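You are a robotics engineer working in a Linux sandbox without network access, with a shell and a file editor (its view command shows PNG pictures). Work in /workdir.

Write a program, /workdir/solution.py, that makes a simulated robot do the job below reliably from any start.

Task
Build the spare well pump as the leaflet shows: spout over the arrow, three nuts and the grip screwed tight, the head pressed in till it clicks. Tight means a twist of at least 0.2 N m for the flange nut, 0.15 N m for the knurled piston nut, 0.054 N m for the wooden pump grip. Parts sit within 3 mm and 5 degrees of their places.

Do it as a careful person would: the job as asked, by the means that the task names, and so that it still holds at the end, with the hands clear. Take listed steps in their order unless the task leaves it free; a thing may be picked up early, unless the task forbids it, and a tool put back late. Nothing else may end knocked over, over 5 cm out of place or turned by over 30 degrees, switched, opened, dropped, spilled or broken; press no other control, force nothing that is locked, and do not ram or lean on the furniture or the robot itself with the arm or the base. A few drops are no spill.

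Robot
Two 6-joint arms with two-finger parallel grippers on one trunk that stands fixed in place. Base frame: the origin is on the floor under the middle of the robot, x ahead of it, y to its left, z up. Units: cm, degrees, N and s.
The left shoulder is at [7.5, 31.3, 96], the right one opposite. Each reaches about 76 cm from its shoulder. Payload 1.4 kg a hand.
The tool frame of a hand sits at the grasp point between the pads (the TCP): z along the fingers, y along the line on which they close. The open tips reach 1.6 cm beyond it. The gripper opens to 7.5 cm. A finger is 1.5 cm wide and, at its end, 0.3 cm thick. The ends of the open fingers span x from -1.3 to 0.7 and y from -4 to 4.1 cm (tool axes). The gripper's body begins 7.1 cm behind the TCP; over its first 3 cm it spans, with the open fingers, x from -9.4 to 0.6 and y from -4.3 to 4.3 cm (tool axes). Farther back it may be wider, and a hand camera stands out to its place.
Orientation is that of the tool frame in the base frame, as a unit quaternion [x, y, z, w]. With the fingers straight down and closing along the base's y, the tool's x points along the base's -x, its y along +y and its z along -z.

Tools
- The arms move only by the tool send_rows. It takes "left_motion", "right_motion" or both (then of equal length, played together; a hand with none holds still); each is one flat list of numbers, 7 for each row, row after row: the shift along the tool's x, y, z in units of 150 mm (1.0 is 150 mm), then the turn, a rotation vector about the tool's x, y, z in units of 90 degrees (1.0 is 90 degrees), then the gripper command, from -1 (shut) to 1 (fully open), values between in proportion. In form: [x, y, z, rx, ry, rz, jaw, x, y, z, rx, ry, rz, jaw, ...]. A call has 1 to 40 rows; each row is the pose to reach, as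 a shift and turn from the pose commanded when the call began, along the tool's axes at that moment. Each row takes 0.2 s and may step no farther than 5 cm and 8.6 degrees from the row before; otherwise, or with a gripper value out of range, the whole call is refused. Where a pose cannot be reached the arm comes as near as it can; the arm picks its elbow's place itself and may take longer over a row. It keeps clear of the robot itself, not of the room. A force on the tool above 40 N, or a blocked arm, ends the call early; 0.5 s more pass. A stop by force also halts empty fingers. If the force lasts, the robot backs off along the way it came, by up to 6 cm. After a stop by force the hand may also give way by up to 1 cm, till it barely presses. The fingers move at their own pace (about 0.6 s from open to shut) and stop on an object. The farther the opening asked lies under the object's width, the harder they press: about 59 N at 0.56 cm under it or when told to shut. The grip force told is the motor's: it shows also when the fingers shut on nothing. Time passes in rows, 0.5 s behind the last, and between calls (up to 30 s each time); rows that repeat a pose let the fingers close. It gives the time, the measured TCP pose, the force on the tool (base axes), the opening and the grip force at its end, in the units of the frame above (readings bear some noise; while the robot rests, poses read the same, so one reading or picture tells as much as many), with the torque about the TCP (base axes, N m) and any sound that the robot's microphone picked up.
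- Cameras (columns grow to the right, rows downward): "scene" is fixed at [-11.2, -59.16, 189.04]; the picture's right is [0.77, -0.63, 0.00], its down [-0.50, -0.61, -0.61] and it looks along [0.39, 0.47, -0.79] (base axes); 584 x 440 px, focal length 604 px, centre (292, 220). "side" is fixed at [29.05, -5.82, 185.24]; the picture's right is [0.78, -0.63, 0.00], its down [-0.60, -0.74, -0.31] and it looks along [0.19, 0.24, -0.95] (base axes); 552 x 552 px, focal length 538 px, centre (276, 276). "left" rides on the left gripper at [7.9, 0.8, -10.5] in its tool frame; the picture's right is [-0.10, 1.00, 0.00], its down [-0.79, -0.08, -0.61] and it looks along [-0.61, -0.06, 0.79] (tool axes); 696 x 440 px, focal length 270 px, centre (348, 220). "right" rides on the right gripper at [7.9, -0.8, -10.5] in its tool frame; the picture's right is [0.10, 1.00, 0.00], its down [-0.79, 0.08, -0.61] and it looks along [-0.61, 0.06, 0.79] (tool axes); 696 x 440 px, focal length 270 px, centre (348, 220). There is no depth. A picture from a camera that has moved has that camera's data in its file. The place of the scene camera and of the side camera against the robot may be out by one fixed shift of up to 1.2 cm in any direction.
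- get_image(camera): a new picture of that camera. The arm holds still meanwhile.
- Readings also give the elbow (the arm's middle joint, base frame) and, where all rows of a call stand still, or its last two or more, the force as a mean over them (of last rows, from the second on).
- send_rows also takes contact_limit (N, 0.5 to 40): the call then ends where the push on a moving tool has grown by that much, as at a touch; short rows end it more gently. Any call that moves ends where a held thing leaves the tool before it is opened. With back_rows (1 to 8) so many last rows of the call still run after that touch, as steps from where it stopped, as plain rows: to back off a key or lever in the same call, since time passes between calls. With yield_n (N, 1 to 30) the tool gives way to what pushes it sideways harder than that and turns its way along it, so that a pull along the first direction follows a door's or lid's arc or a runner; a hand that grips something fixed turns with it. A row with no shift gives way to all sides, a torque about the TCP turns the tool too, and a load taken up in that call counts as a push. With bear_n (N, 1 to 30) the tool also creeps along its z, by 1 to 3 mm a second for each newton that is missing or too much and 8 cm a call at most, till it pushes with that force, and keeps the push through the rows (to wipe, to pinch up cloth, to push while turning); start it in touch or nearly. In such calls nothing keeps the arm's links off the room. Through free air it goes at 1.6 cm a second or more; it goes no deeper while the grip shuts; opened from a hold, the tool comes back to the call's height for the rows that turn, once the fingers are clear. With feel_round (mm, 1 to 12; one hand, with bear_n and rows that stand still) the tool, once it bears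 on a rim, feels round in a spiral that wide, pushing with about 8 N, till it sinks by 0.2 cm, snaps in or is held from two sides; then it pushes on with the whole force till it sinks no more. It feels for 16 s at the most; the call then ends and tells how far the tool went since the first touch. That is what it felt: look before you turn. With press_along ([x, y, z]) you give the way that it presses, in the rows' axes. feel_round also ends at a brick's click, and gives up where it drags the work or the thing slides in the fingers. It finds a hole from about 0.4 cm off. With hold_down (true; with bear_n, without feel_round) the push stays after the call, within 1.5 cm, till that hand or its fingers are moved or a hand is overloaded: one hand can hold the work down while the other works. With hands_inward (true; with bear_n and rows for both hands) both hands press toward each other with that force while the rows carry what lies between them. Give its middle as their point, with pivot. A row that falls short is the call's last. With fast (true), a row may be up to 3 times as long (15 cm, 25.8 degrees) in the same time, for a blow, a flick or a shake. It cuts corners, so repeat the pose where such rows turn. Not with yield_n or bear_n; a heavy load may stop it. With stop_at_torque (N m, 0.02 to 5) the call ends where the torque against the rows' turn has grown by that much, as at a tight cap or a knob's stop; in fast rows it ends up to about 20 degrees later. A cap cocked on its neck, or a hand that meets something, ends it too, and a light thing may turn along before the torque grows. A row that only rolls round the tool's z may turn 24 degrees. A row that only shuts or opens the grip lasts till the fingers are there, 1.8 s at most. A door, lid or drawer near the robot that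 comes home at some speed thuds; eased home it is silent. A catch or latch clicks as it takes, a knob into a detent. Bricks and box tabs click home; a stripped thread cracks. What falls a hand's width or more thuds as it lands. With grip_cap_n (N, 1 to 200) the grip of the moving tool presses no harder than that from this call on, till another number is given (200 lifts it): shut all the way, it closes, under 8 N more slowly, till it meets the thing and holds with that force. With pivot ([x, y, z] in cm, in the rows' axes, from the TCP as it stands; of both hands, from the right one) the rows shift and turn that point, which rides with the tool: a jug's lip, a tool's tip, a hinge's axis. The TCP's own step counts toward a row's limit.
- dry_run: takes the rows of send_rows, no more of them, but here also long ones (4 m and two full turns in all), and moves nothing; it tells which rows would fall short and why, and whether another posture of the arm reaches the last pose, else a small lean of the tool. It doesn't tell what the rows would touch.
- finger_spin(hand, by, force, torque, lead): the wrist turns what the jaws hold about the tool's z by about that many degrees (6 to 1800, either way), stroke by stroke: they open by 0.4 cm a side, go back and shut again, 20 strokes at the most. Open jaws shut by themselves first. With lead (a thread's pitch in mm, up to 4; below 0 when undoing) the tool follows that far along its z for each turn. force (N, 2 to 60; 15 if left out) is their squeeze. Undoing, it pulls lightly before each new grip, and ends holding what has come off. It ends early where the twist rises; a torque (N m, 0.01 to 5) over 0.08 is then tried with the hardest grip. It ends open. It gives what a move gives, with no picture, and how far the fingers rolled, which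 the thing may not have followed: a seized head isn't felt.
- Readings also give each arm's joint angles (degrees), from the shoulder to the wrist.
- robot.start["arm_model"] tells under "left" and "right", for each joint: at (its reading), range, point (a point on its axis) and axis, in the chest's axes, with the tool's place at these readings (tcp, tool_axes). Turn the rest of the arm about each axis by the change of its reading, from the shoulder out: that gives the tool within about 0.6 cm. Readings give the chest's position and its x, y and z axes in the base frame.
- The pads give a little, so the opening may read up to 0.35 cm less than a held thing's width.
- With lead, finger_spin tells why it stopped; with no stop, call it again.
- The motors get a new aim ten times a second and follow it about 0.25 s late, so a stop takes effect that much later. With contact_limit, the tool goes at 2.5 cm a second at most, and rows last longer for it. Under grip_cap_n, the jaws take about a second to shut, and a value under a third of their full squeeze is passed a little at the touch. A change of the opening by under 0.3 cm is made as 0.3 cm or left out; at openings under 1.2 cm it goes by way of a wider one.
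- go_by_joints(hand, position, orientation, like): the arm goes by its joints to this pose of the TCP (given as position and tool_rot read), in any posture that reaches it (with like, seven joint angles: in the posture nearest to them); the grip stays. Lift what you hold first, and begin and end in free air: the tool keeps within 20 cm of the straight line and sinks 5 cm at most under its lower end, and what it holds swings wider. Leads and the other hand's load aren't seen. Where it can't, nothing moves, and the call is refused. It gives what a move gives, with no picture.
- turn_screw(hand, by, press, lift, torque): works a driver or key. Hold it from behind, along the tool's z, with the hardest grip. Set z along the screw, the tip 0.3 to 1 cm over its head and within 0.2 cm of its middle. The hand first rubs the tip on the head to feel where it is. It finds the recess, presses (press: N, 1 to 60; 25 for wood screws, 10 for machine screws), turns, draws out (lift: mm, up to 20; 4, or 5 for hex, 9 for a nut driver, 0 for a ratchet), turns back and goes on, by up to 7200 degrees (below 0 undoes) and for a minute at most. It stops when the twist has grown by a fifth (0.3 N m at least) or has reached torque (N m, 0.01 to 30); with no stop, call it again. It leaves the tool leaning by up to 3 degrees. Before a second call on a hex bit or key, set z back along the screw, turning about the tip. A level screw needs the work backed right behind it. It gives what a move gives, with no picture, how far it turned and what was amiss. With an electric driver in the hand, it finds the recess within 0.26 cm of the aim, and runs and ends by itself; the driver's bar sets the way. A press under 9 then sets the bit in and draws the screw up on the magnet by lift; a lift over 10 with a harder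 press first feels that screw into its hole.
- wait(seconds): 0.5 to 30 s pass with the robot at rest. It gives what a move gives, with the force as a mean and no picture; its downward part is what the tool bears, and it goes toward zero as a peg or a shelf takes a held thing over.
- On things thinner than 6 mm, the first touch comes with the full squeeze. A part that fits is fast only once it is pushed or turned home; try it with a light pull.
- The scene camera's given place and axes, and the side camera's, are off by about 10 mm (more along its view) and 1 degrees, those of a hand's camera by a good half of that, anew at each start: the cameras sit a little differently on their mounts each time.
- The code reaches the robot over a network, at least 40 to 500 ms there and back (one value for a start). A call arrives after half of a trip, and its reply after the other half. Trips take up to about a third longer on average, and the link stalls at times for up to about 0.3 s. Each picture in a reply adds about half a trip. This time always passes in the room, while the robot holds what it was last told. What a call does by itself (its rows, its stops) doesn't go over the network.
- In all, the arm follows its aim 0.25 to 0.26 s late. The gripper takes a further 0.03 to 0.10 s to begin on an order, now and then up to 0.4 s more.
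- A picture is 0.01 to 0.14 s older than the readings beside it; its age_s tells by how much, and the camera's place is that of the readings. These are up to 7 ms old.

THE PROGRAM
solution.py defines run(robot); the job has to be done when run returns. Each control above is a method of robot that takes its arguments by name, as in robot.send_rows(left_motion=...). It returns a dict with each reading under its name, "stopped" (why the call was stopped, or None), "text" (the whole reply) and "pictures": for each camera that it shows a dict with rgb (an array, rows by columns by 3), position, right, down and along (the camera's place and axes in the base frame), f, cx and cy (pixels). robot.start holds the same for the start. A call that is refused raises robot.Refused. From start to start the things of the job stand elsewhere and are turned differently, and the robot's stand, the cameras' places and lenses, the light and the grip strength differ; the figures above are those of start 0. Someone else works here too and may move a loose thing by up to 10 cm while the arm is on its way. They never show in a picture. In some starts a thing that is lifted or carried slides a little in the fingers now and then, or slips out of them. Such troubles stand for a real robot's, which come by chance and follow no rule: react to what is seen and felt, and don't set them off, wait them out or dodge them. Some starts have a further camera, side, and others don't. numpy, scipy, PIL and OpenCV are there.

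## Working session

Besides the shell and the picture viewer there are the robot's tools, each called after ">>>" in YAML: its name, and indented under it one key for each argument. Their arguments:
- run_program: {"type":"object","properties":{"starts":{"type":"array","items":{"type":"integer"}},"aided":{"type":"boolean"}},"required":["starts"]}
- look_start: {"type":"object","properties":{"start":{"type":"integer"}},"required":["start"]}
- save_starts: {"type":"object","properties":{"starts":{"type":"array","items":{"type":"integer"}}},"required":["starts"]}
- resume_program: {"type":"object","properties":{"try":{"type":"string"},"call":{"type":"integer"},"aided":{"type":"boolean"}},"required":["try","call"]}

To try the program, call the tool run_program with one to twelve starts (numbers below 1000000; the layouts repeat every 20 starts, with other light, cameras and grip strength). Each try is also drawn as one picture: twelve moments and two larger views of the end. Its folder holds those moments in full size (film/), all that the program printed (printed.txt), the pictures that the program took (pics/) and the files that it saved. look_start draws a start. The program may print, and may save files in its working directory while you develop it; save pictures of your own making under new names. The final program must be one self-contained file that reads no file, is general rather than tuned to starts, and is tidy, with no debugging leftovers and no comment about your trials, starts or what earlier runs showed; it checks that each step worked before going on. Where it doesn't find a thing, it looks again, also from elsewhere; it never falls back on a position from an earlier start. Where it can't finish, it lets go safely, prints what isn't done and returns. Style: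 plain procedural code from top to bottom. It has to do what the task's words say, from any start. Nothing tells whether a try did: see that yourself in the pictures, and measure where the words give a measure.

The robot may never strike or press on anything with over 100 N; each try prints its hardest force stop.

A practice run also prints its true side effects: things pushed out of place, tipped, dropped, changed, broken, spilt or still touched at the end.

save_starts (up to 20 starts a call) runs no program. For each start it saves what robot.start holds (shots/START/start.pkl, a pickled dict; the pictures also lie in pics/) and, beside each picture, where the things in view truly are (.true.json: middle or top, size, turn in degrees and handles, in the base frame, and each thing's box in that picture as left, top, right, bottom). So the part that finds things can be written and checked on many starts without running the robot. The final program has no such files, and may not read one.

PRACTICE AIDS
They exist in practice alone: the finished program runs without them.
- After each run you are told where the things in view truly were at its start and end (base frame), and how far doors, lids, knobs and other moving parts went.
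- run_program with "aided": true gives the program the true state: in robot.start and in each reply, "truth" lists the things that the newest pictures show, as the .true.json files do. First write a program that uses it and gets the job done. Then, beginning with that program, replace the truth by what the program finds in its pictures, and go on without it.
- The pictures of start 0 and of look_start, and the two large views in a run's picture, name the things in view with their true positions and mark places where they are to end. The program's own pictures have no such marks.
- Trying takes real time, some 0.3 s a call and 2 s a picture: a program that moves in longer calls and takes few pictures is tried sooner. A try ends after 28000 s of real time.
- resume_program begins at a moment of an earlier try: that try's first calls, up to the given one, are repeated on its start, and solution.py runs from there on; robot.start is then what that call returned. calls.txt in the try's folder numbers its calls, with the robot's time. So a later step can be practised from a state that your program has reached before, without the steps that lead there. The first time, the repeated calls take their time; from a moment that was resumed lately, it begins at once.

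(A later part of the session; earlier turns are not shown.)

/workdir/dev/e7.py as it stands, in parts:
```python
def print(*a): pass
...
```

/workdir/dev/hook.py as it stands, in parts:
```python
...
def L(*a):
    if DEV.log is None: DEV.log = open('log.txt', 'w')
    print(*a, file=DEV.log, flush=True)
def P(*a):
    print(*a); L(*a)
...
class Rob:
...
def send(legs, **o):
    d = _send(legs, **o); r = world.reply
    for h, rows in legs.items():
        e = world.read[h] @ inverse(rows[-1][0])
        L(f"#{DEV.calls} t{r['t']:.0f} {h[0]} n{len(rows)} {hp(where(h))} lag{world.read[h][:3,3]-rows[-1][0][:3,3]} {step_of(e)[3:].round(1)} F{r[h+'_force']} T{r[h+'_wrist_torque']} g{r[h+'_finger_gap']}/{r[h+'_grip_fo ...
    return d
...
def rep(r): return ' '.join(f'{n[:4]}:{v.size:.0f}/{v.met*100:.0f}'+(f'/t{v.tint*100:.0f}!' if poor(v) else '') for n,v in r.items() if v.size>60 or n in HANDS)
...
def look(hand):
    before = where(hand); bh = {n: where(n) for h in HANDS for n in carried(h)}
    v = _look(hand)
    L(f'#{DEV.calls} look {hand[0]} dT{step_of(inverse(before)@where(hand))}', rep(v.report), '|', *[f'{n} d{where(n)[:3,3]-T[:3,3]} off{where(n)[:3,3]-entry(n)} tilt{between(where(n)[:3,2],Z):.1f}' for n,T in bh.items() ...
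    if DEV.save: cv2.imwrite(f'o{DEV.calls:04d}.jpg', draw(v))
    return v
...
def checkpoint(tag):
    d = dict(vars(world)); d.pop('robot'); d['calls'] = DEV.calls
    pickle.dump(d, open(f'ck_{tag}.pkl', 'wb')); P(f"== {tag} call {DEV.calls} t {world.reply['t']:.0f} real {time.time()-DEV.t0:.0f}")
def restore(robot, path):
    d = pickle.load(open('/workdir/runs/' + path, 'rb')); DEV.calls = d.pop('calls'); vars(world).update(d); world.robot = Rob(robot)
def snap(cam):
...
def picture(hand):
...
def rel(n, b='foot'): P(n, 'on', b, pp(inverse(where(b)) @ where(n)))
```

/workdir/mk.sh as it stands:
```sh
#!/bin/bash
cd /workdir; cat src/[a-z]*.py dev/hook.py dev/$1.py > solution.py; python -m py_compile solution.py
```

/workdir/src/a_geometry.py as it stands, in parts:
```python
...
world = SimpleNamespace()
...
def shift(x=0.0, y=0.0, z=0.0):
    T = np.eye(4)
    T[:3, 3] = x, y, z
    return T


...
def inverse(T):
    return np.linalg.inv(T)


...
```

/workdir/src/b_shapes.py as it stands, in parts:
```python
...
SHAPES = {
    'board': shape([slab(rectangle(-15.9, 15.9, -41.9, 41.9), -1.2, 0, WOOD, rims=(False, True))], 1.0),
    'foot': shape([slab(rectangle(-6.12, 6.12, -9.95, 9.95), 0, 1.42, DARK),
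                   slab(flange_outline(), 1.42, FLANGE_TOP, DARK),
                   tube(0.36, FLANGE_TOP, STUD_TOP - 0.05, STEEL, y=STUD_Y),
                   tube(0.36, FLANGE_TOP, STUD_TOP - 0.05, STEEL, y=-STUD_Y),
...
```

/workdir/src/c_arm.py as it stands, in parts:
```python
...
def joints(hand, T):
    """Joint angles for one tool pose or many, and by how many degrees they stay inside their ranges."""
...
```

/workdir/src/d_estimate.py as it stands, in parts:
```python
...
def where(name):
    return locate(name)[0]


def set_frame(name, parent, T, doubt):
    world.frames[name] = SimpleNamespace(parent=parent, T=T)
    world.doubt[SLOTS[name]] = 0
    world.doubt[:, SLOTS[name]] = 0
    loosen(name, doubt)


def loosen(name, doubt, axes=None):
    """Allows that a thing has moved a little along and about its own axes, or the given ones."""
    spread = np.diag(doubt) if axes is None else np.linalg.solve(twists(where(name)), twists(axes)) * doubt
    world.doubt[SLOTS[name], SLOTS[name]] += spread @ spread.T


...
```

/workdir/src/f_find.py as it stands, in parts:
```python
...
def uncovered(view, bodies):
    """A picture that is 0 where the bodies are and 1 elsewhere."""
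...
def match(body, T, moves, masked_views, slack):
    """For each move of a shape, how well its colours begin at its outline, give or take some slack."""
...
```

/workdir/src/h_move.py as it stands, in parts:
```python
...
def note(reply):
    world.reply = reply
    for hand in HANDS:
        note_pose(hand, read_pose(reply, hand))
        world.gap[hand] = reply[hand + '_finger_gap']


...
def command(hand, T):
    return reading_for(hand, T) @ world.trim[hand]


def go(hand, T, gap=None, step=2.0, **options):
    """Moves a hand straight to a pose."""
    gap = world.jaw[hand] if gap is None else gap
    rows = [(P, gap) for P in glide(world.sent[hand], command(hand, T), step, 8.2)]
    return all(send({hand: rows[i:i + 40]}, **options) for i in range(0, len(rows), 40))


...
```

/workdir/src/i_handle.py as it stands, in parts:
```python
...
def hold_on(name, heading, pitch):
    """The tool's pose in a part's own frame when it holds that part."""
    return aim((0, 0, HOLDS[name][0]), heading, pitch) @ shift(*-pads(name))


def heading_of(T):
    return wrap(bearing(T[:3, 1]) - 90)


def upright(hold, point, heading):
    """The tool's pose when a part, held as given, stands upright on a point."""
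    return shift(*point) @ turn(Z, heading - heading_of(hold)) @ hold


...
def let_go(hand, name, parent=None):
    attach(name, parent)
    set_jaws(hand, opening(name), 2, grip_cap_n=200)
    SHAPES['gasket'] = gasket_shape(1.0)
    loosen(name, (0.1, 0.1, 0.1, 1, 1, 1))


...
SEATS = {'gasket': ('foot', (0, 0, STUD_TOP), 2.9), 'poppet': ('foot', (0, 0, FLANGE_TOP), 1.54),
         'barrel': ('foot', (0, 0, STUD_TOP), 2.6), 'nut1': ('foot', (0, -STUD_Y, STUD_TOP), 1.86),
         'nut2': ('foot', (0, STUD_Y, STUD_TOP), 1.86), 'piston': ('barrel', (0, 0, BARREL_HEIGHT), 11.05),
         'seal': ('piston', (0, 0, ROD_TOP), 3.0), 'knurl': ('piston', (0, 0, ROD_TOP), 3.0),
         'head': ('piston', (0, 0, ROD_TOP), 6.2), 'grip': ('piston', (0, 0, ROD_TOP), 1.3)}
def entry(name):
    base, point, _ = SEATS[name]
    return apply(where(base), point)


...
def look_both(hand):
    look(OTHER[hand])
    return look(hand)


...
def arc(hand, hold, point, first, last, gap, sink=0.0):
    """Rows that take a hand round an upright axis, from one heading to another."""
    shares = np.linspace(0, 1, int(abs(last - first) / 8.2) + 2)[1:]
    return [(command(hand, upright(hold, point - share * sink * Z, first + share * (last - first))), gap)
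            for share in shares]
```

View /workdir/runs/022_start1/film.png

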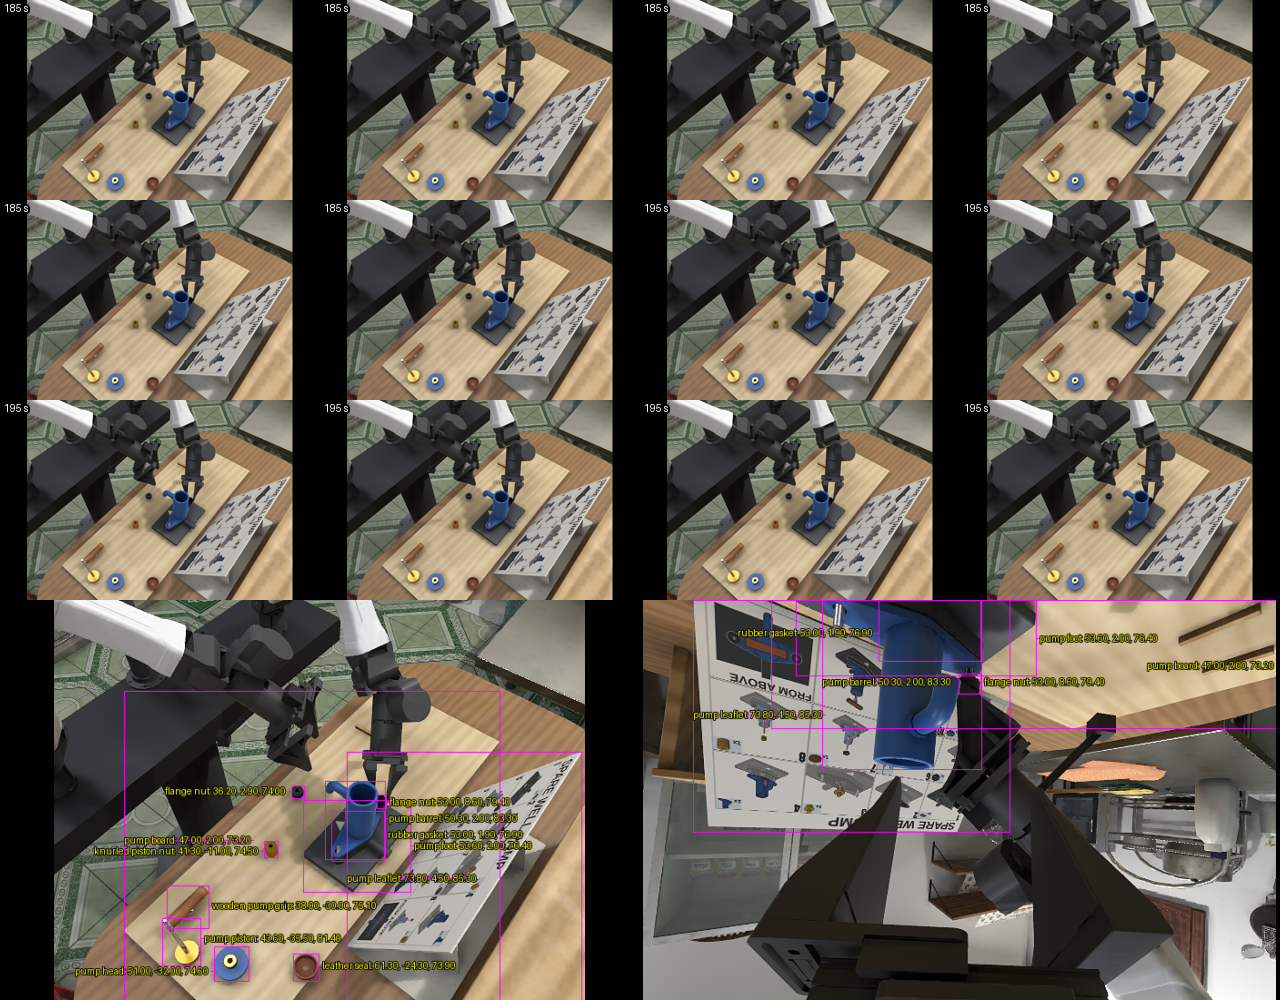

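```bash
cd /workdir && python - <<'E'
p='dev/hook.py'; s=open(p).read()
s=s.replace("vars(world).update(d); world.robot = Rob(robot)","vars(world).update(d); world.robot = Rob(robot); note(robot.start)")
open(p,'w').write(s)
E
cat > dev/x2.py <<'E'
def locate_on(name, views):
    base, point, way = SEATS[name]
    world.frames.pop(name, None)
    depths = np.arange(-0.4, way + 0.2, 0.05)
    masked = [(v, uncovered(v, v.hands)) for v in views]
    scores = match(SHAPES[name], where(base) @ shift(*point), -np.outer(depths, Z), masked, 0.05)
    L('scores', scores[::2])
    set_frame(name, base, shift(*point) @ shift(z=-depths[scores.argmax()]), (0.03, 0.03, 0.1, 1, 1, 0.1))
def run(robot):
    restore(robot,'020_start1/ck_nutover.pkl')
    name,hand='nut1','left'
    let_go(hand,name,'foot')
    locate_on(name,[picture(hand)]); look_both(hand); rel(name)
    hold=hold_on(name,0,50)
    first,last=-15,-105
    pt=where(name)[:3,3].copy(); pt[:2]=entry(name)[:2]
    world.trim[hand]=np.eye(4)
    go(hand, upright(hold,pt,-55))
    send({hand: arc(hand,hold,pt,-55,first,4.2)})
    look(hand)
    for i in range(34):
        pt=where(name)[:3,3].copy(); pt[:2]=entry(name)[:2]
        T=command(hand,upright(hold,pt,first))
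        rows=[(T,4.2),(T,2.35)]+arc(hand,hold,pt,first,last,2.35,0.03)
        ok=send({hand: rows+rows[-1:]}, stop_at_torque=0.25)
        a=heading_of(where(hand))
        world.frames[name].T[2,3]-=0.03
        loosen(name,(0,0,0.02,0,0,0))
        rows=[(world.sent[hand],4.2)]*2+arc(hand,hold,pt,a,first,4.2)[1::2]+[(T,4.2)]
        send({hand: rows}, fast=True)
        if i%3==2 or not ok: look(hand); P(i,ok,a,(inverse(where('foot'))@where(name))[:3,3])
    checkpoint('a')
E
./mk.sh x2
```

```text
(no output)
```

>>> resume_program:
  try: "020_start1"
  call: 180

```text
start 1: the program ran to its end; ended at 425 s after 93 calls; force stops 2, the hardest at 50 N; side effects: spare pump barrel is still touched; picture: runs/023_start1/film.png
truly, at the start (base frame, cm): pump foot middle [53.6, 2.0, 76.4], turned -90.0 degrees; rubber gasket middle [37.0, 31.0, 74.1], turned -90.0 degrees; brass poppet middle [46.6, 19.7, 74.8], turned -60.0 degrees; pump barrel middle [50.4, 31.0, 79.4], turned -90.0 degrees; pump piston middle [43.6, -35.5, 81.4], turned 82.0 degrees; leather seal middle [61.3, -24.3, 73.9], turned -168.0 degrees; flange nut middle [43.6, 12.4, 74.0], turned -70.0 degrees; flange nut middle [36.2, 2.9, 74.0], turned 74.0 degrees; knurled piston nut middle [41.3, -11.0, 74.5], turned 5.0 degrees; pump head middle [51.0, -32.0, 74.6], turned -90.0 degrees; wooden pump grip middle [38.0, -30.0, 75.1], turned -90.0 degrees; pump board middle [47.0, 2.0, 73.2], turned -90.0 degrees
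truly, at the end (base frame, cm): pump foot middle [53.6, 2.8, 76.4], turned -90.0 degrees; rubber gasket middle [53.1, 2.7, 76.9], turned 90.0 degrees; pump barrel middle [50.5, 2.7, 83.3], turned -90.0 degrees; pump piston middle [43.6, -35.6, 81.4], turned 82.0 degrees; leather seal middle [61.3, -24.4, 73.9], turned -168.0 degrees; flange nut middle [53.0, 9.4, 79.0], turned 79.0 degrees; flange nut middle [36.2, 2.8, 74.0], turned 74.0 degrees; knurled piston nut middle [41.3, -11.1, 74.5], turned 5.0 degrees; pump head middle [51.0, -32.1, 74.6], turned -90.0 degrees; wooden pump grip middle [38.0, -30.1, 75.1], turned -90.0 degrees; pump board middle [47.0, 1.9, 73.2], turned -90.0 degrees; pump leaflet middle [73.8, 4.5, 85.3], turned -89.0 degrees
nut1 on foot (0.02 -6.61 5.43 tilt0.6@131 yaw-0.0)
1 False -15.07546150961656 [ 0.02 -6.59  5.42]
2 True -104.88466658607396 [ 0.02 -6.6   5.39]
5 True -104.70064575065778 [ 0.02 -6.6   5.3 ]
8 False -19.84141731811104 [ 0.02 -6.59  5.28]
9 False -16.39260820128834 [ 0.02 -6.59  5.28]
10 False -105.30688018563583 [ 0.02 -6.59  5.25]
11 True -104.19214790973987 [ 0.02 -6.59  5.22]
14 True -103.71027780102301 [ 0.02 -6.59  5.13]
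17 True -104.05822054935244 [ 0.02 -6.59  5.04]
18 False -73.63999370069294 [ 0.02 -6.59  5.2 ]
20 True -105.13431111155829 [ 0.02 -6.59  5.14]
23 True -104.92860016062147 [ 0.02 -6.59  5.05]
25 False -105.06172926168212 [ 0.02 -6.59  4.96]
26 False -15.518107831341041 [ 0.02 -6.59  5.01]
27 False -104.52665260261277 [ 0.02 -6.59  4.98]
29 True -104.6163557215029 [ 0.02 -6.59  4.92]
31 False -104.16145187558789 [ 0.02 -6.59  4.86]
32 True -104.51713771198513 [ 0.02 -6.59  4.83]
== a call 273 t 425 real 755
```

```bash
cd /workdir && grep -v -e 'look r' -e "fast" runs/023_start1/log.txt | sed -e 's/boar.*barr/barr/' -e "s/{'stop_at_torque': 0.25}//" | cut -c1-290 | head -80; python dev/mont.py - 184 187 -c 500 330 900 700 -n 4 -s 0.85
```

```text
#181 t187 l n2 (54.13 9.24 81.69 h-54.5 p48.3 r0.2) lag[-0.01  0.01 -0.08] [0.2 0.2 0.2] F[0.8, 0.5, -0.1] T[-0.03, 0.01, -0.04] g4.41/0.1 {'grip_cap_n': 200}  
scores [-0.08 -0.13 -0.1   0.04  0.04  0.03  0.03  0.06  0.   -0.07 -0.07 -0.05  0.09  0.26  0.4   0.41  0.21  0.11  0.03  0.06  0.07  0.08  0.05  0.05  0.05]
#184 look l dT[ 0.    0.02 -0.01  0.01 -0.01  0.03] barr:784/81 pist:187/95 knur:188/96 nut1:277/94 left:255/100 |
nut1 on foot (0.02 -6.61 5.43 tilt0.6@131 yaw-0.0)
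#185 t188 l n1 (54.09 9.52 80.71 h-54.8 p49.9 r-0.1) lag[0.1  0.15 0.19] [0.1 0.1 0.2] F[0.0, 0.3, 0.1] T[0.01, 0.03, 0.06] g4.41/0.1   
#186 t190 l n5 (53.79 9.07 80.66 h-14.8 p50.1 r0.0) lag[0.1  0.12 0.15] [ 0.1 -0.1  0.3] F[-2.6, 1.6, 1.6] T[-0.13, -0.17, -0.06] g4.1/0.1   
#187 look l dT[-0.05  0.14  0.01 -0.28 -0.09 -0.09] barr:1337/29/t40! |
#188 t194 l n14 (52.40 9.89 78.81 h-105.1 p49.0 r-6.5) lag[-2.11  0.59 -1.52] [ 3.2  5.9 -0.3] F[4.1, -2.2, -12.5] T[-0.04, 0.07, -0.03] g2.52/11.9   
#190 t198 l n14 (52.90 9.16 80.05 h-15.1 p48.0 r0.1) lag[-1.11 -0.12 -1.11] [ 6.3 -3.3 91.1] F[0.3, -0.3, 0.0] T[0.08, 0.11, 0.03] g2.47/6.7  stopped in row 2 (left hand): the torque grew by the amount asked; the commanded pose is now the measured one ['stopped in row 2 (left hand): the to
#192 look l dT[-0.03  0.13  0.03 -0.27 -0.11  0.04] barr:1330/33/t42! |
1 False -15.07546150961656 [ 0.02 -6.59  5.42]
#193 t204 l n14 (52.93 10.24 78.96 h-104.9 p48.2 r-5.3) lag[-1.6   0.88 -1.43] [ 3.5  4.5 -0.1] F[5.7, -0.7, -11.9] T[0.04, 0.2, -0.09] g2.5/8.1   
#195 look l dT[ 0.  0.  0. -0.  0. -0.] left:255/100 barr:1416/22/t7! seal:72/23/t0! nut1:287/38/t76! |
2 True -104.88466658607396 [ 0.02 -6.6   5.39]
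#196 t211 l n14 (53.03 10.14 79.01 h-104.9 p48.4 r-4.9) lag[-1.54  0.71 -1.32] [ 3.   4.3 -0.1] F[4.4, -1.5, -11.7] T[-0.02, 0.11, 0.08] g2.5/8.6   
#198 t217 l n14 (53.10 10.16 79.06 h-104.9 p48.0 r-4.7) lag[-1.48  0.73 -1.24] [ 3.4  4.  -0.1] F[4.0, -1.7, -11.3] T[0.12, 0.13, 0.04] g2.5/8.4   
#200 t224 l n14 (53.44 10.94 78.36 h-104.7 p45.2 r-4.3) lag[-1.15  1.52 -1.9 ] [ 6.   2.9 -0.2] F[6.1, -0.2, -15.5] T[0.35, 0.15, -0.07] g2.5/8.4   
#202 look l dT[ 0.  0.  0. -0. -0. -0.] left:255/100 barr:1399/17/t20! seal:69/46/t0! nut1:223/29/t51! |
5 True -104.70064575065778 [ 0.02 -6.6   5.3 ]
#203 t231 l n14 (53.35 10.31 78.74 h-105.0 p48.0 r-4.1) lag[-1.23  0.87 -1.51] [ 3.2  3.4 -0.2] F[6.0, 0.8, -9.5] T[-0.01, 0.63, -0.34] g2.5/10.0   
#205 t238 l n14 (53.28 10.31 78.82 h-104.9 p48.1 r-4.4) lag[-1.3   0.87 -1.39] [ 3.2  3.8 -0.1] F[5.3, -1.9, -12.2] T[-0.03, 0.2, 0.01] g2.48/8.2   
#207 t242 l n14 (53.10 9.46 79.60 h-19.8 p47.4 r0.5) lag[-0.94  0.16 -1.42] [ 6.9 -3.2 86.3] F[0.0, 1.3, -1.0] T[0.06, 0.14, 0.09] g2.41/0.7  stopped in row 3 (left hand): the held thing left the tool; the commanded pose is now the measured one ['stopped in row 3 (left hand): the held thin
#209 look l dT[-0.01  0.09  0.01 -0.18 -0.03  0.08] barr:1170/35/t33! |
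8 False -19.84141731811104 [ 0.02 -6.59  5.28]
#210 t245 l n14 (53.27 9.58 79.80 h-16.4 p48.1 r0.6) lag[-0.76  0.28 -1.29] [ 6.5 -3.6 89.6] F[-0.9, -0.1, -0.3] T[0.04, 0.0, -0.01] g2.31/10.1  stopped in row 3 (left hand): the held thing left the tool; the commanded pose is now the measured one ['stopped in row 3 (left hand): the held t
#212 look l dT[ 0.02  0.06  0.01 -0.11  0.04  0.01] barr:1264/35/t38! |
9 False -16.39260820128834 [ 0.02 -6.59  5.28]
#213 t253 l n14 (55.57 8.73 81.14 h-105.3 p51.9 r3.9) lag[ 1.07 -0.69  0.67] [-2.6 -3.3 -0.3] F[5.8, -1.2, 1.3] T[0.03, -0.01, -0.03] g2.37/0.4  stopped in row 14 (left hand): the held thing left the tool; the commanded pose is now the measured one ['stopped in row 14 (left hand): the held
#215 look l dT[-0.  0.  0. -0. -0.  0.] left:255/93 barr:1240/11/t1! seal:70/10/t0! nut1:218/27/t94! |
10 False -105.30688018563583 [ 0.02 -6.59  5.25]
#216 t260 l n14 (53.48 11.33 78.90 h-104.2 p45.2 r-4.8) lag[-1.12  1.9  -1.26] [6.1 3.4 0.3] F[5.8, 0.1, -1.0] T[0.1, 0.07, -0.01] g2.37/0.1   
#218 look l dT[-0.  0.  0. -0. -0. -0.] left:255/100 barr:1235/26/t1! seal:70/27/t2! nut1:203/19/t98! |
11 True -104.19214790973987 [ 0.02 -6.59  5.22]
#219 t268 l n14 (52.82 11.93 77.65 h-103.9 p43.9 r-7.1) lag[-1.79  2.51 -2.42] [8.2 5.2 0.3] F[7.7, 3.3, -13.0] T[0.15, 0.28, 0.03] g2.35/0.0   
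#221 t276 l n14 (53.65 10.39 79.70 h-104.4 p47.3 r-3.2) lag[-0.94  0.95 -0.46] [3.6 2.4 0.4] F[5.5, -0.9, 0.0] T[0.12, 0.01, -0.01] g2.35/0.0   
#223 t283 l n14 (52.95 11.91 77.95 h-103.7 p43.8 r-6.5) lag[-1.66  2.49 -2.08] [8.1 4.6 0.5] F[8.2, 2.9, -11.8] T[0.14, 0.27, 0.06] g2.35/0.0   
#225 look l dT[-0.  0.  0. -0. -0.  0.] left:255/96 barr:1240/22/t2! seal:70/29/t3! nut1:262/14/t97! |
14 True -103.71027780102301 [ 0.02 -6.59  5.13]
#226 t291 l n14 (53.27 10.96 78.58 h-104.3 p46.2 r-4.9) lag[-1.33  1.53 -1.47] [5.2 3.7 0.2] F[1.2, 0.3, -2.4] T[0.07, -0.03, -0.04] g2.37/0.8   
#228 t299 l n14 (53.35 11.05 79.40 h-104.1 p45.9 r-4.8) lag[-1.25  1.62 -0.63] [5.5 3.5 0.5] F[5.1, -1.2, -0.6] T[0.13, -0.02, -0.03] g2.34/0.1   
#230 t306 l n14 (53.67 10.72 79.58 h-104.1 p46.7 r-3.8) lag[-0.92  1.28 -0.45] [4.3 2.8 0.6] F[5.0, -1.4, 0.0] T[0.13, -0.02, 0.0] g2.34/0.1   
#232 look l dT[-0.  0.  0. -0. -0. -0.] left:255/100 barr:1259/30/t4! seal:69/23/t0! nut1:239/31/t72! |
17 True -104.05822054935244 [ 0.02 -6.59  5.04]
#233 t312 l n14 (54.49 10.89 79.99 h-73.6 p46.7 r1.4) lag[ 0.18  1.38 -0.66] [ 4.8 -2.8 32. ] F[0.4, 1.4, 2.2] T[-0.03, -0.04, 0.06] g2.37/2.2  stopped in row 10 (left hand): the held thing left the tool; the commanded pose is now the measured one ['stopped in row 10 (left hand): the held 
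#235 look l dT[-0.09 -0.04  0.01  0.09 -0.17  0.19] barr:1290/47/t36! |
18 False -73.63999370069294 [ 0.02 -6.59  5.2 ]
#236 t319 l n14 (53.44 10.61 78.33 h-105.0 p46.8 r-4.0) lag[-1.1   1.13 -1.8 ] [ 4.2  2.9 -0.5] F[7.7, -1.9, -12.9] T[0.09, 0.19, 0.04] g2.61/16.8   
#238 t325 l n14 (53.72 10.14 79.75 h-105.1 p48.1 r-3.1) lag[-0.85  0.69 -0.39] [ 2.7  2.5 -0.3] F[3.3, -1.2, -0.4] T[0.14, 0.0, -0.04] g2.31/0.2   
#240 look l dT[ 0.  0. -0. -0.  0. -0.] left:255/100 barr:1331/25/t9! seal:68/29/t0! nut1:231/26/t36! |
20 True -105.13431111155829 [ 0.02 -6.59  5.14]
#241 t332 l n14 (53.42 10.85 78.19 h-105.0 p46.6 r-4.5) lag[-1.17  1.41 -1.87] [ 4.7  3.4 -0.4] F[6.0, 1.9, -10.5] T[0.16, 0.13, -0.04] g2.5/11.0   
#243 t339 l n14 (53.33 10.65 78.68 h-104.9 p47.4 r-4.5) lag[-1.26  1.2  -1.37] [ 3.9  3.7 -0.2] F[4.6, 0.1, -9.6] T[0.05, 0.11, 0.0] g2.5/6.7   
#245 t346 l n14 (53.39 10.88 78.46 h-104.9 p45.9 r-4.7) lag[-1.21  1.45 -1.55] [ 5.4  3.4 -0.4] F[5.3, -0.3, -7.1] T[0.08, -0.02, 0.01] g2.5/8.7   
#247 look l dT[ 0.  0.  0. -0. -0. -0.] left:255/100 barr:1312/35/t25! seal:66/71/t0! nut1:242/26/t59! |
23 True -104.92860016062147 [ 0.02 -6.59  5.05]
#248 t354 l n14 (53.42 10.75 78.30 h-105.2 p46.3 r-4.1) lag[-1.17  1.31 -1.69] [ 4.7  3.  -0.6] F[6.6, -0.4, -10.4] T[0.14, 0.12, 0.0] g2.48/7.5   
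#250 t367 l n14 (54.25 9.63 80.06 h-105.1 p49.5 r-0.8) lag[-0.31  0.16 -0.01] [ 0.8  0.7 -0.1] F[1.5, 0.2, 0.3] T[0.01, 0.01, 0.0] g2.29/0.0  stopped in row 14 (left hand): the held thing left the tool; the commanded pose is now the measured one ['stopped in row 14 (left hand): the held th
#252 look l dT[-0.06  0.03  0.   -0.05 -0.09  0.03] nut1:274/54 left:255/97 barr:1295/24/t1! seal:69/1/t0! |
25 False -105.06172926168212 [ 0.02 -6.59  4.96]
#253 t371 l n14 (50.32 10.85 77.78 h-15.5 p41.1 r2.9) lag[-3.81  1.65 -2.84] [14.9 -2.3 90.1] F[-0.3, -0.8, -1.3] T[0.03, 0.07, -0.02] g2.67/0.1  stopped in row 2 (left hand): the force on the tool passed its limit at 40 N (the readings are from after the stop); the commanded pose is now t
#255 look l dT[ 0.02  0.08  0.01 -0.16  0.01  0.15] barr:1083/34/t29! |
26 False -15.518107831341041 [ 0.02 -6.59  5.01]
#256 t378 l n14 (54.82 9.29 80.16 h-104.5 p50.4 r-0.1) lag[ 0.3  -0.14  0.06] [-0.3  0.1  0.4] F[4.2, -0.4, -1.2] T[-0.03, -0.04, 0.01] g2.31/0.0  stopped in row 14 (left hand): the held thing left the tool; the commanded pose is now the measured one ['stops so far: 1, the hardest at 40 N'
#258 look l dT[-0.  0.  0.  0. -0. -0.] left:255/92 barr:942/23/t2! seal:63/48/t0! nut1:221/1/t99! |
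27 False -104.52665260261277 [ 0.02 -6.59  4.98]
#259 t386 l n14 (55.91 8.96 81.66 h-104.4 p51.3 r4.1) lag[ 1.38 -0.54  1.51] [-2.2 -3.7  0.6] F[6.1, -1.7, -1.2] T[0.03, 0.01, 0.0] g2.37/0.1   ['stops so far: 2, the hardest at 50 N']
#261 t392 l n14 (55.78 8.94 81.24 h-104.6 p51.2 r3.8) lag[ 1.25 -0.56  1.13] [-2.1 -3.4  0.4] F[6.1, -0.6, -1.3] T[0.04, 0.03, 0.0] g2.3/0.1   ['stops so far: 2, the hardest at 50 N']
#263 look l dT[-0.  0.  0. -0. -0. -0.] left:255/99 barr:1687/23/t15! seal:76/20/t0! nut1:349/31/t80! |
29 True -104.6163557215029 [ 0.02 -6.59  4.92]
#264 t398 l n14 (55.71 8.97 81.31 h-104.5 p51.2 r3.7) lag[ 1.18 -0.53  1.22] [-2.  -3.3  0.6] F[6.4, -0.9, -2.2] T[0.03, 0.06, 0.01] g2.33/0.1   ['stops so far: 2, the hardest at 50 N']
#266 t406 l n14 (56.11 8.94 81.45 h-104.2 p50.5 r4.3) lag[ 1.59 -0.55  1.38] [-1.4 -4.1  0.9] F[5.0, -0.6, -1.2] T[-0.03, 0.0, 0.0] g2.29/0.2  stopped in row 14 (left hand): the held thing left the tool; the commanded pose is now the measured one ['stops so far: 2, the hardest at 50 N', 's
#268 look l dT[-0.  0.  0. -0. -0.  0.] left:255/95 barr:1304/24/t1! seal:66/6/t0! nut1:240/40/t99! |
31 False -104.16145187558789 [ 0.02 -6.59  4.86]
#269 t413 l n14 (52.69 11.64 78.11 h-104.5 p44.7 r-6.7) lag[-1.92  2.22 -1.61] [ 7.3  5.  -0.2] F[4.4, 3.6, -6.8] T[0.07, 0.24, -0.18] g2.41/5.4   ['stops so far: 2, the hardest at 50 N']
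#271 look l dT[-0.  0.  0. -0. -0.  0.] left:255/100 barr:1266/27/t3! seal:67/0/t1! nut1:203/43/t91! |
32 True -104.51713771198513 [ 0.02 -6.59  4.83]
#272 t422 l n14 (53.11 11.54 77.97 h-104.4 p44.9 r-5.1) lag[-1.49  2.11 -1.77] [6.5 3.6 0.1] F[6.4, 2.5, -12.2] T[0.11, -0.11, 0.2] g2.46/5.9   ['stops so far: 2, the hardest at 50 N']
== a call 273 t 425 real 755
```

```bash
cd /workdir && grep -E '^#(18[6-9]|19[0-9]) ' runs/023_start1/log.txt | sed -e 's/boar.*barr/barr/' | cut -c1-600; python dev/mont.py - 184 187 192 195 -c 300 130 1100 800 -n 2 -s 0.7
```

```text
#186 t190 l n5 (53.79 9.07 80.66 h-14.8 p50.1 r0.0) lag[0.1  0.12 0.15] [ 0.1 -0.1  0.3] F[-2.6, 1.6, 1.6] T[-0.13, -0.17, -0.06] g4.1/0.1   
#187 look l dT[-0.05  0.14  0.01 -0.28 -0.09 -0.09] barr:1337/29/t40! |
#188 t194 l n14 (52.40 9.89 78.81 h-105.1 p49.0 r-6.5) lag[-2.11  0.59 -1.52] [ 3.2  5.9 -0.3] F[4.1, -2.2, -12.5] T[-0.04, 0.07, -0.03] g2.52/11.9 {'stop_at_torque': 0.25}  
#189 t197 l n8 (53.95 8.62 81.12 h-15.3 p51.2 r-0.5) lag[ 0.34 -0.22  0.61] [-0.6 -1.2 -0. ] F[-3.3, 2.2, 0.1] T[-0.04, -0.04, -0.04] g4.19/0.1 {'fast': True}  
#190 t198 l n14 (52.90 9.16 80.05 h-15.1 p48.0 r0.1) lag[-1.11 -0.12 -1.11] [ 6.3 -3.3 91.1] F[0.3, -0.3, 0.0] T[0.08, 0.11, 0.03] g2.47/6.7 {'stop_at_torque': 0.25} stopped in row 2 (left hand): the torque grew by the amount asked; the commanded pose is now the measured one ['stopped in row 2 (left hand): the torque grew by the amount asked; the commanded pose is now the measured one']
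#191 t199 l n3 (53.75 9.17 80.48 h-13.9 p49.8 r0.0) lag[0.03 0.18 0.  ] [0.2 0.2 1.1] F[-3.3, 3.1, 0.7] T[-0.26, -0.13, -0.07] g4.16/0.0 {'fast': True}  
#192 look l dT[-0.03  0.13  0.03 -0.27 -0.11  0.04] barr:1330/33/t42! |
#193 t204 l n14 (52.93 10.24 78.96 h-104.9 p48.2 r-5.3) lag[-1.6   0.88 -1.43] [ 3.5  4.5 -0.1] F[5.7, -0.7, -11.9] T[0.04, 0.2, -0.09] g2.5/8.1 {'stop_at_torque': 0.25}  
#194 t206 l n8 (54.24 8.56 81.34 h-15.5 p52.4 r-0.8) lag[ 0.61 -0.35  0.78] [-1.3 -2.2 -0.2] F[-2.4, 0.9, 1.6] T[-0.03, -0.03, -0.03] g4.19/0.0 {'fast': True}  
#195 look l dT[ 0.  0.  0. -0.  0. -0.] left:255/100 barr:1416/22/t7! seal:72/23/t0! nut1:287/38/t76! |
#196 t211 l n14 (53.03 10.14 79.01 h-104.9 p48.4 r-4.9) lag[-1.54  0.71 -1.32] [ 3.   4.3 -0.1] F[4.4, -1.5, -11.7] T[-0.02, 0.11, 0.08] g2.5/8.6 {'stop_at_torque': 0.25}  
#197 t213 l n8 (54.42 8.64 81.29 h-15.2 p52.5 r-0.7) lag[ 0.73 -0.38  0.76] [-1.3 -2.3 -0.2] F[-2.1, 1.8, 1.2] T[0.0, 0.0, -0.07] g4.19/0.2 {'fast': True}  
#198 t217 l n14 (53.10 10.16 79.06 h-104.9 p48.0 r-4.7) lag[-1.48  0.73 -1.24] [ 3.4  4.  -0.1] F[4.0, -1.7, -11.3] T[0.12, 0.13, 0.04] g2.5/8.4 {'stop_at_torque': 0.25}  
#199 t220 l n8 (54.26 8.57 80.95 h-15.3 p51.9 r-0.8) lag[ 0.57 -0.45  0.46] [-1.3 -1.6 -0.2] F[-4.7, 3.6, 1.8] T[-0.29, -0.25, -0.08] g4.17/0.0 {'fast': True}  
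```

View /workdir/v/a.png

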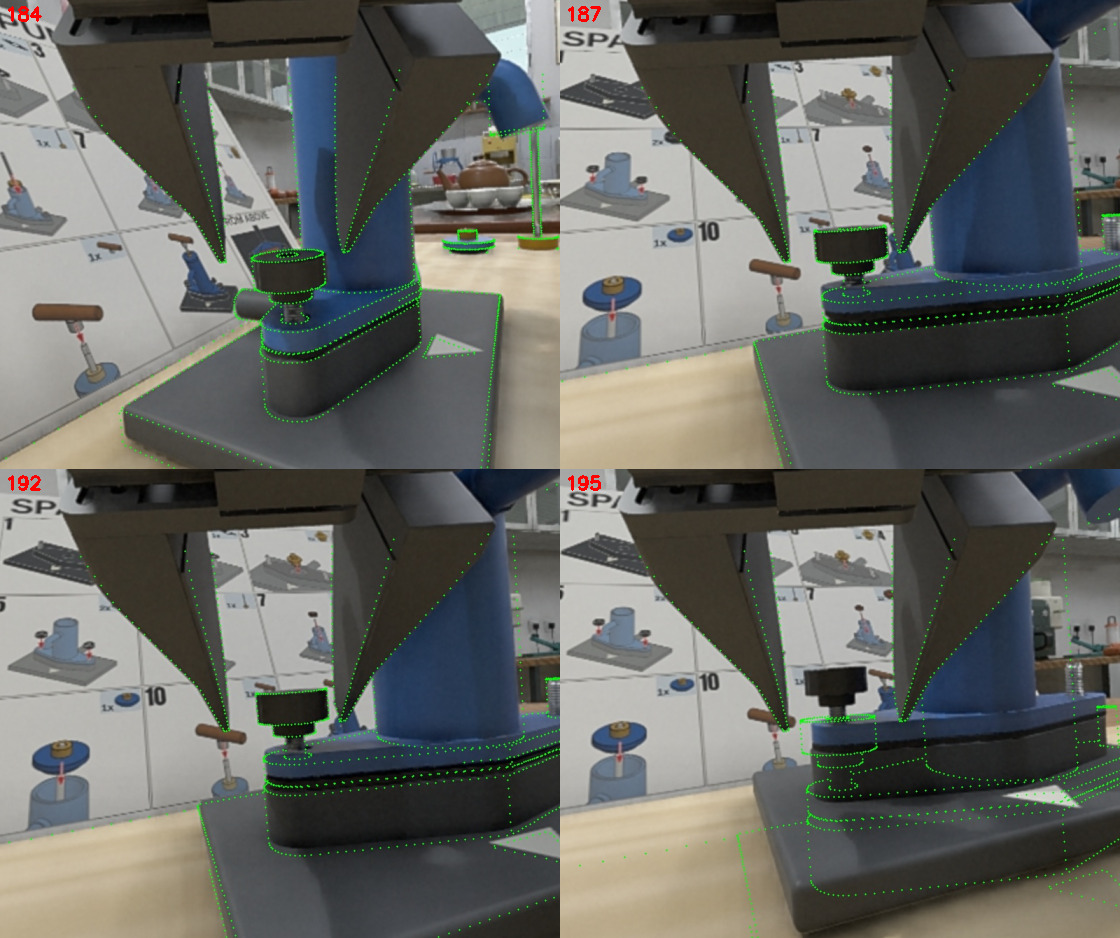

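```bash
cd /workdir && python - <<'E'
s=open('dev/x2.py').read()
s=s[:s.index("    for i in range(34)")]+'''    def series(tag,n=9):
        r=world.reply
        for k in range(n):
            P(tag, f"{r['t']:.2f}", np.array(r['left_joint angles']), r['left_position'], r['left_finger_gap'], r['left_grip_force'])
            r=world.robot.get_image(camera='scene')
        note(r)
    T=command(hand,upright(hold,pt,first))
    rows=[(T,4.2),(T,2.35)]+arc(hand,hold,pt,first,last,2.35,0.03)
    send({hand: rows+rows[-1:]}); series('held')
    rows=[(world.sent[hand],4.2)]*2+arc(hand,hold,pt,last,first,4.2)[1::2]+[(T,4.2)]
    send({hand: rows}, fast=True); series('fast')
'''
open('dev/x3.py','w').write(s)
E
./mk.sh x3
```

```text
(no output)
```

>>> resume_program:
  try: "020_start1"
  call: 180

```text
start 1: the program crashed; ended at 194 s after 9 calls; force stops 0; side effects: spare pump nut0 is still touched; picture: runs/024_start1/film.png
truly, at the start (base frame, cm): pump foot middle [53.6, 2.0, 76.4], turned -90.0 degrees; rubber gasket middle [37.0, 31.0, 74.1], turned -90.0 degrees; brass poppet middle [46.6, 19.7, 74.8], turned -60.0 degrees; pump barrel middle [50.4, 31.0, 79.4], turned -90.0 degrees; pump piston middle [43.6, -35.5, 81.4], turned 82.0 degrees; leather seal middle [61.3, -24.3, 73.9], turned -168.0 degrees; flange nut middle [43.6, 12.4, 74.0], turned -70.0 degrees; flange nut middle [36.2, 2.9, 74.0], turned 74.0 degrees; knurled piston nut middle [41.3, -11.0, 74.5], turned 5.0 degrees; pump head middle [51.0, -32.0, 74.6], turned -90.0 degrees; wooden pump grip middle [38.0, -30.0, 75.1], turned -90.0 degrees; pump board middle [47.0, 2.0, 73.2], turned -90.0 degrees
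truly, at the end (base frame, cm): pump foot middle [53.7, 2.1, 76.4], turned -91.0 degrees; rubber gasket middle [53.1, 1.9, 77.0], turned 89.0 degrees; pump barrel middle [50.4, 2.1, 83.4], turned -91.0 degrees; pump piston middle [43.6, -35.5, 81.4], turned 82.0 degrees; leather seal middle [61.3, -24.3, 73.9], turned -168.0 degrees; flange nut middle [53.2, 8.7, 79.4], turned 97.0 degrees; flange nut middle [36.2, 2.9, 74.0], turned 74.0 degrees; knurled piston nut middle [41.3, -11.0, 74.5], turned 5.0 degrees; pump head middle [51.0, -32.0, 74.6], turned -90.0 degrees; wooden pump grip middle [38.0, -30.0, 75.1], turned -90.0 degrees; pump board middle [47.0, 2.0, 73.2], turned -90.0 degrees; pump leaflet middle [73.8, 4.5, 85.3], turned -89.0 degrees
nut1 on foot (0.02 -6.61 5.43 tilt0.6@132 yaw0.0)
held 194.20 [ 13.5  80.5   0.   23.5  88.6  43.2 -92. ] [51.16, 9.8, 78.77] 2.5 10.3
Traceback (most recent call last):
  File "solution.py", line 1377, in run
    send({hand: rows+rows[-1:]}); series('held')
                                  ~~~~~~^^^^^^^^
  File "solution.py", line 1372, in series
    P(tag, f"{r['t']:.2f}", np.array(r['left_joint angles']), r['left_position'], r['left_finger_gap'], r['left_grip_force'])
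              ~^^^^^
KeyError: 't'
```

```bash
cd /workdir && cat dev/off.py; cat > dev/t_q.py <<'E'
import sys; sys.path.insert(0,'dev')
from off import *
np.set_printoptions(precision=0,suppress=True,linewidth=200)
for x in (53,50,47,44):
  for pitch in (50,65):
    print('x',x,'pitch',pitch)
    for h in range(10,-121,-15):
        T=upright(hold_on('nut1',0,pitch),np.array([x,8.6,78.2]),h)
        q,room=joints('left',T); print('  ',h,q,round(float(room)))
E
python dev/t_q.py | awk 'NR<=22 || (NR>40 && NR<=60)'
```

```text
import pickle,glob,sys,os,time
def load(*parts):
    return '\n'.join(open(f).read() for p in parts for f in sorted(glob.glob(f'/workdir/src/{p}*.py')))
exec(compile(load('[a-z]'),'sol','exec'))
np.set_printoptions(precision=2, suppress=True, linewidth=180)
TN={'pump foot':'foot','rubber gasket':'gasket','brass poppet':'poppet','pump barrel':'barrel','pump piston':'piston','leather seal':'seal','flange nut':'nut','knurled piston nut':'knurl','pump head':'head','wooden pump grip':'grip','pump board':'board'}
MID={'foot':(-0.7,0,3.2),'gasket':(0,0,.15),'poppet':(0,0,1.62),'barrel':(2.65,0,6.22),'piston':(0,0,8.25),'seal':(0,0,.7),'nut':(0,0,.8),'knurl':(0,0,1.3),'head':(0,0,1.38),'grip':(0,0,1.94),'board':(0,0,0)}
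def truth_poses(L):
    out={}
    for t in L:
        n=TN[t['name']]; T=shift(*t['centre'])@turn(Z,t['yaw']-90)@shift(*-np.array(MID[n]))
        if n=='nut':
            n='nut1' if 'nut1' not in out or norm(out['nut1'][0][:3,3]-T[:3,3])<0.5 else 'nut2'
        out[n]=(T,t.get('tilt',0))
    if 'head' in out and 'gasket' in out and 'board' not in out:
        G=out['gasket'][0]; B=G@shift(-10,29,-0.8); out['board']=(B,0)
    if 'board' in out and out['board'][0][0,0]<0: out['board']=(out['board'][0]@turn(Z,180),0)
    return out
def draw(view,names=None,k=2,gamma=1):
    im=cv2.resize((view.rgb[:,:,::-1]**gamma*255).astype(np.uint8),None,fx=k,fy=k,interpolation=cv2.INTER_CUBIC)
    bodies=scene_bodies({})
    for (body,T),(idx,o) in zip(bodies,visible_edges(view,bodies,bodies)):
        if body is CARRIAGE or not len(idx): continue
        for u in trace(view,body,T,idx).pixels: cv2.circle(im,tuple(((u+0.5)*k-0.5).round().astype(int)),0 if k<3 else 1,(0,255,0),-1)
    return im[::-1,::-1].copy()
def rep(r): return ' '.join(f'{n}:{v.size:.0f}/{v.met:.2f}/{v.tint:.2f}' for n,v in r.items())
def shot(f):
    hand,state,pic=pickle.load(open(f,'rb')); pic['rgb']=cv2.imdecode(pic['rgb'],1); return hand,pickle.loads(state),pic
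x 53 pitch 50
   10 [-32.  41. 103.  -5.  31.  30.] 47
   -5 [-29.  38. 110. -15.  18.  16.] 50
   -20 [-26.  37. 113. -20.   4.   4.] 47
   -35 [-22.  37. 112. -19. -10.  -9.] 48
   -50 [-18.  39. 108. -12. -24. -22.] 49
   -65 [-16.  42. 100.   0. -36. -37.] 46
   -80 [-14.  48.  87.  20. -45. -56.] 40
   -95 [-13.  58.  66.  47. -49. -78.] 25
   -110 [ -13.   78.   27.   84.  -49. -101.] 0
x 53 pitch 65
   10 [-36.  43. 115. -34.  40.  23.] 45
   -5 [-31.  41. 122. -46.  24.  12.] 38
   -20 [-26.  40. 125. -50.   6.   3.] 35
   -35 [-21.  40. 125. -49. -13.  -6.] 35
   -50 [-16.  41. 120. -42. -31. -16.] 40
   -65 [-12.  44. 111. -27. -46. -29.] 42
   -80 [-10.  49.  96.  -1. -59. -50.] 29
   -95 [ -9.  60.  69.  43. -65. -81.] 23
   -110 [  -9.   88.   14.  100.  -63. -115.] -12
x 50 pitch 50
   10 [-35.  37. 111.  -8.  33.  32.] 49
x 47 pitch 50
   10 [-37.  33. 117.  -9.  34.  35.] 43
   -5 [-34.  30. 124. -21.  22.  20.] 36
   -20 [-30.  29. 127. -26.   7.   6.] 33
   -35 [-25.  29. 127. -26.  -7.  -6.] 33
   -50 [-21.  30. 124. -21. -22. -19.] 36
   -65 [-18.  33. 117.  -9. -34. -35.] 43
   -80 [-16.  37. 107.   9. -44. -53.] 44
   -95 [-15.  45.  91.  33. -49. -75.] 39
   -110 [-14.  55.  71.  60. -50. -99.] 19
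x 47 pitch 65
   10 [-41.  37. 128. -37.  45.  28.] 32
   -5 [-37.  35. 135. -52.  29.  15.] 25
   -20 [-31.  35. 139. -58.  10.   5.] 21
   -35 [-24.  35. 139. -58. -10.  -5.] 21
   -50 [-18.  35. 135. -52. -28. -15.] 25
   -65 [-14.  37. 128. -38. -45. -28.] 32
   -80 [-11.  40. 115. -12. -58. -48.] 30
   -95 [-10.  48.  94.  28. -65. -78.] 23
   -110 [ -10.   64.   62.   74.  -63. -112.] 6
```

```bash
cd /workdir && python - <<'E'
s=open('dev/x2.py').read()
s=s[:s.index("    for i in range(34)")].replace("first,last=-15,-105","first,last=-15,-85")+'''    def sweep(a,b,gap,n):
        return [(command(hand, upright(hold, pt, a+(b-a)*(1-np.cos(np.pi*k/n))/2)), gap) for k in range(1,n+1)]
    def pic():
        v=look(hand); P('   ',rep(v.report),(inverse(where('foot'))@where(name))[:3,3])
    for n in (10,8,6,5):
        T=command(hand,upright(hold,pt,first))
        rows=[(T,2.25)]+sweep(first,last,2.25,n)
        send({hand: rows}, fast=True); pic()
        rows=[(world.sent[hand],4.0)]+sweep(last,first,4.0,n)
        send({hand: rows}, fast=True); loosen(name,(0,0,0.03,0,0,0)); pic()
'''
open('dev/x3.py','w').write(s)
E
./mk.sh x3
```

```text
(no output)
```

>>> resume_program:
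  try: "020_start1"
  call: 180

```text
start 1: the program ran to its end; ended at 213 s after 23 calls; force stops 0; side effects: spare pump barrel is still touched; picture: runs/025_start1/film.png
truly, at the start (base frame, cm): pump foot middle [53.6, 2.0, 76.4], turned -90.0 degrees; rubber gasket middle [37.0, 31.0, 74.1], turned -90.0 degrees; brass poppet middle [46.6, 19.7, 74.8], turned -60.0 degrees; pump barrel middle [50.4, 31.0, 79.4], turned -90.0 degrees; pump piston middle [43.6, -35.5, 81.4], turned 82.0 degrees; leather seal middle [61.3, -24.3, 73.9], turned -168.0 degrees; flange nut middle [43.6, 12.4, 74.0], turned -70.0 degrees; flange nut middle [36.2, 2.9, 74.0], turned 74.0 degrees; knurled piston nut middle [41.3, -11.0, 74.5], turned 5.0 degrees; pump head middle [51.0, -32.0, 74.6], turned -90.0 degrees; wooden pump grip middle [38.0, -30.0, 75.1], turned -90.0 degrees; pump board middle [47.0, 2.0, 73.2], turned -90.0 degrees
truly, at the end (base frame, cm): pump foot middle [53.6, 2.0, 76.4], turned -90.0 degrees; rubber gasket middle [53.1, 1.9, 77.2], turned 90.0 degrees; brass poppet middle [53.1, 2.1, 76.8], turned -112.0 degrees; pump barrel middle [51.0, 1.9, 83.8], turned -90.0 degrees; pump piston middle [43.6, -35.5, 81.4], turned 82.0 degrees; leather seal middle [61.3, -24.3, 73.9], turned -168.0 degrees; flange nut middle [53.0, 8.6, 79.3], turned -88.0 degrees; flange nut middle [36.2, 2.9, 74.0], turned 74.0 degrees; knurled piston nut middle [41.3, -11.0, 74.5], turned 5.0 degrees; pump head middle [51.0, -32.0, 74.6], turned -90.0 degrees; wooden pump grip middle [38.0, -30.0, 75.1], turned -90.0 degrees; pump board middle [47.0, 2.0, 73.2], turned -90.0 degrees; pump leaflet middle [73.8, 4.5, 85.3], turned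 -89.0 degrees
nut1 on foot (0.02 -6.61 5.43 tilt0.6@131 yaw0.0)
    boar:370/93 foot:1508/87 barr:424/85 pist:72/81 nut2:259/99 knur:91/96 nut1:181/86 left:228/94 [ 0.02 -6.61  5.42]
    boar:301/100 foot:1795/65 seal:70/89 nut1:211/73 left:254/100 barr:1348/43/t47! [ 0.02 -6.61  5.4 ]
    boar:370/93 foot:1502/86 barr:405/85 pist:65/80 nut2:257/98 knur:91/95 nut1:230/96 left:231/97 [ 0.03 -6.61  5.37]
    boar:281/100 foot:1811/62 seal:66/86 nut1:193/94 left:254/99 barr:1334/42/t45! [ 0.03 -6.61  5.37]
    boar:364/100 foot:1474/86 barr:410/87 pist:72/73 nut2:256/99 knur:90/98 nut1:161/90 left:227/97 [ 0.03 -6.61  5.36]
    boar:290/100 foot:1767/67 seal:66/88 nut1:212/98 left:254/100 barr:1334/29/t35! [ 0.03 -6.6   5.34]
    boar:343/95 foot:1509/90 barr:411/82 pist:67/79 nut2:259/98 knur:91/94 nut1:215/93 left:231/97 [ 0.04 -6.6   5.33]
    boar:289/100 foot:1812/71 seal:65/83 nut1:196/97 left:254/97 barr:1339/27/t35! [ 0.04 -6.6   5.32]
```

```bash
cd /workdir && grep -E '^#' runs/025_start1/log.txt | tail -17 | sed -e 's/ boar.*//' | cut -c1-200
```

```text
#187 look l dT[ 0.01  0.1   0.01 -0.2  -0.01  0.01]
#188 t194 l n11 (54.33 9.35 80.62 h-84.7 p50.2 r0.1) lag[ 0.07 -0.06  0.07] [-0.  -0.2  0.4] F[-3.6, -1.5, -1.6] T[-0.03, -0.01, 0.02] g2.44/13.7 {'fast': True}  
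#189 look l dT[-0.1  -0.09  0.04  0.13 -0.06  0.02]
#190 t197 l n11 (53.78 9.12 80.68 h-14.5 p49.9 r0.2) lag[0.05 0.12 0.17] [0.3 0.1 0.4] F[-3.9, 2.4, 1.3] T[-0.18, -0.16, -0.07] g3.94/0.1 {'fast': True}  
#191 look l dT[-0.08  0.1   0.01 -0.21 -0.16  0.06]
#192 t200 l n9 (54.29 9.31 80.63 h-84.8 p49.9 r-0.3) lag[ 0.02 -0.13  0.12] [0.2 0.2 0.2] F[-5.4, -1.1, -1.0] T[-0.02, 0.01, 0.04] g2.6/22.3 {'fast': True}  
#193 look l dT[-0.06 -0.07  0.01  0.09 -0.   -0.01]
#194 t203 l n9 (53.76 9.09 80.60 h-14.9 p50.1 r-0.3) lag[0.03 0.1  0.09] [-0.2  0.   0.1] F[-2.4, 2.1, 0.9] T[-0.22, -0.19, -0.1] g3.99/0.1 {'fast': True}  
#195 look l dT[-0.02  0.15  0.02 -0.31 -0.06  0.13]
#196 t205 l n7 (54.24 9.37 80.51 h-84.7 p50.3 r-0.1) lag[-0.02 -0.05 -0.03] [-0.1 -0.1  0.3] F[-3.9, -1.0, 0.6] T[0.02, -0.05, 0.05] g2.46/9.2 {'fast': True}  
#197 look l dT[-0.08 -0.08  0.01  0.13 -0.06 -0.03]
#198 t208 l n7 (53.81 8.85 80.75 h-15.4 p50.4 r-0.1) lag[ 0.09 -0.14  0.24] [-0.1 -0.2 -0.5] F[-2.8, 1.8, 1.4] T[-0.06, -0.11, -0.09] g3.96/0.1 {'fast': True}  
#199 look l dT[-0.03  0.1   0.01 -0.18 -0.07 -0.02]
#200 t210 l n6 (54.23 9.20 80.66 h-85.0 p50.6 r-0.2) lag[-0.04 -0.24  0.14] [-0.6  0.1  0.1] F[-4.6, -1.4, 1.0] T[-0.01, -0.02, 0.01] g2.6/22.5 {'fast': True}  
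#201 look l dT[-0.09 -0.06  0.01  0.08 -0.06 -0.02]
#202 t213 l n6 (53.88 8.96 80.65 h-15.1 p50.4 r-0.2) lag[ 0.17 -0.06  0.15] [-0.2 -0.3 -0.2] F[-2.1, 1.4, 0.6] T[-0.13, -0.17, -0.08] g3.99/0.0 {'fast': True}  
#203 look l dT[ 0.03  0.02  0.01 -0.04  0.02  0.16]
```

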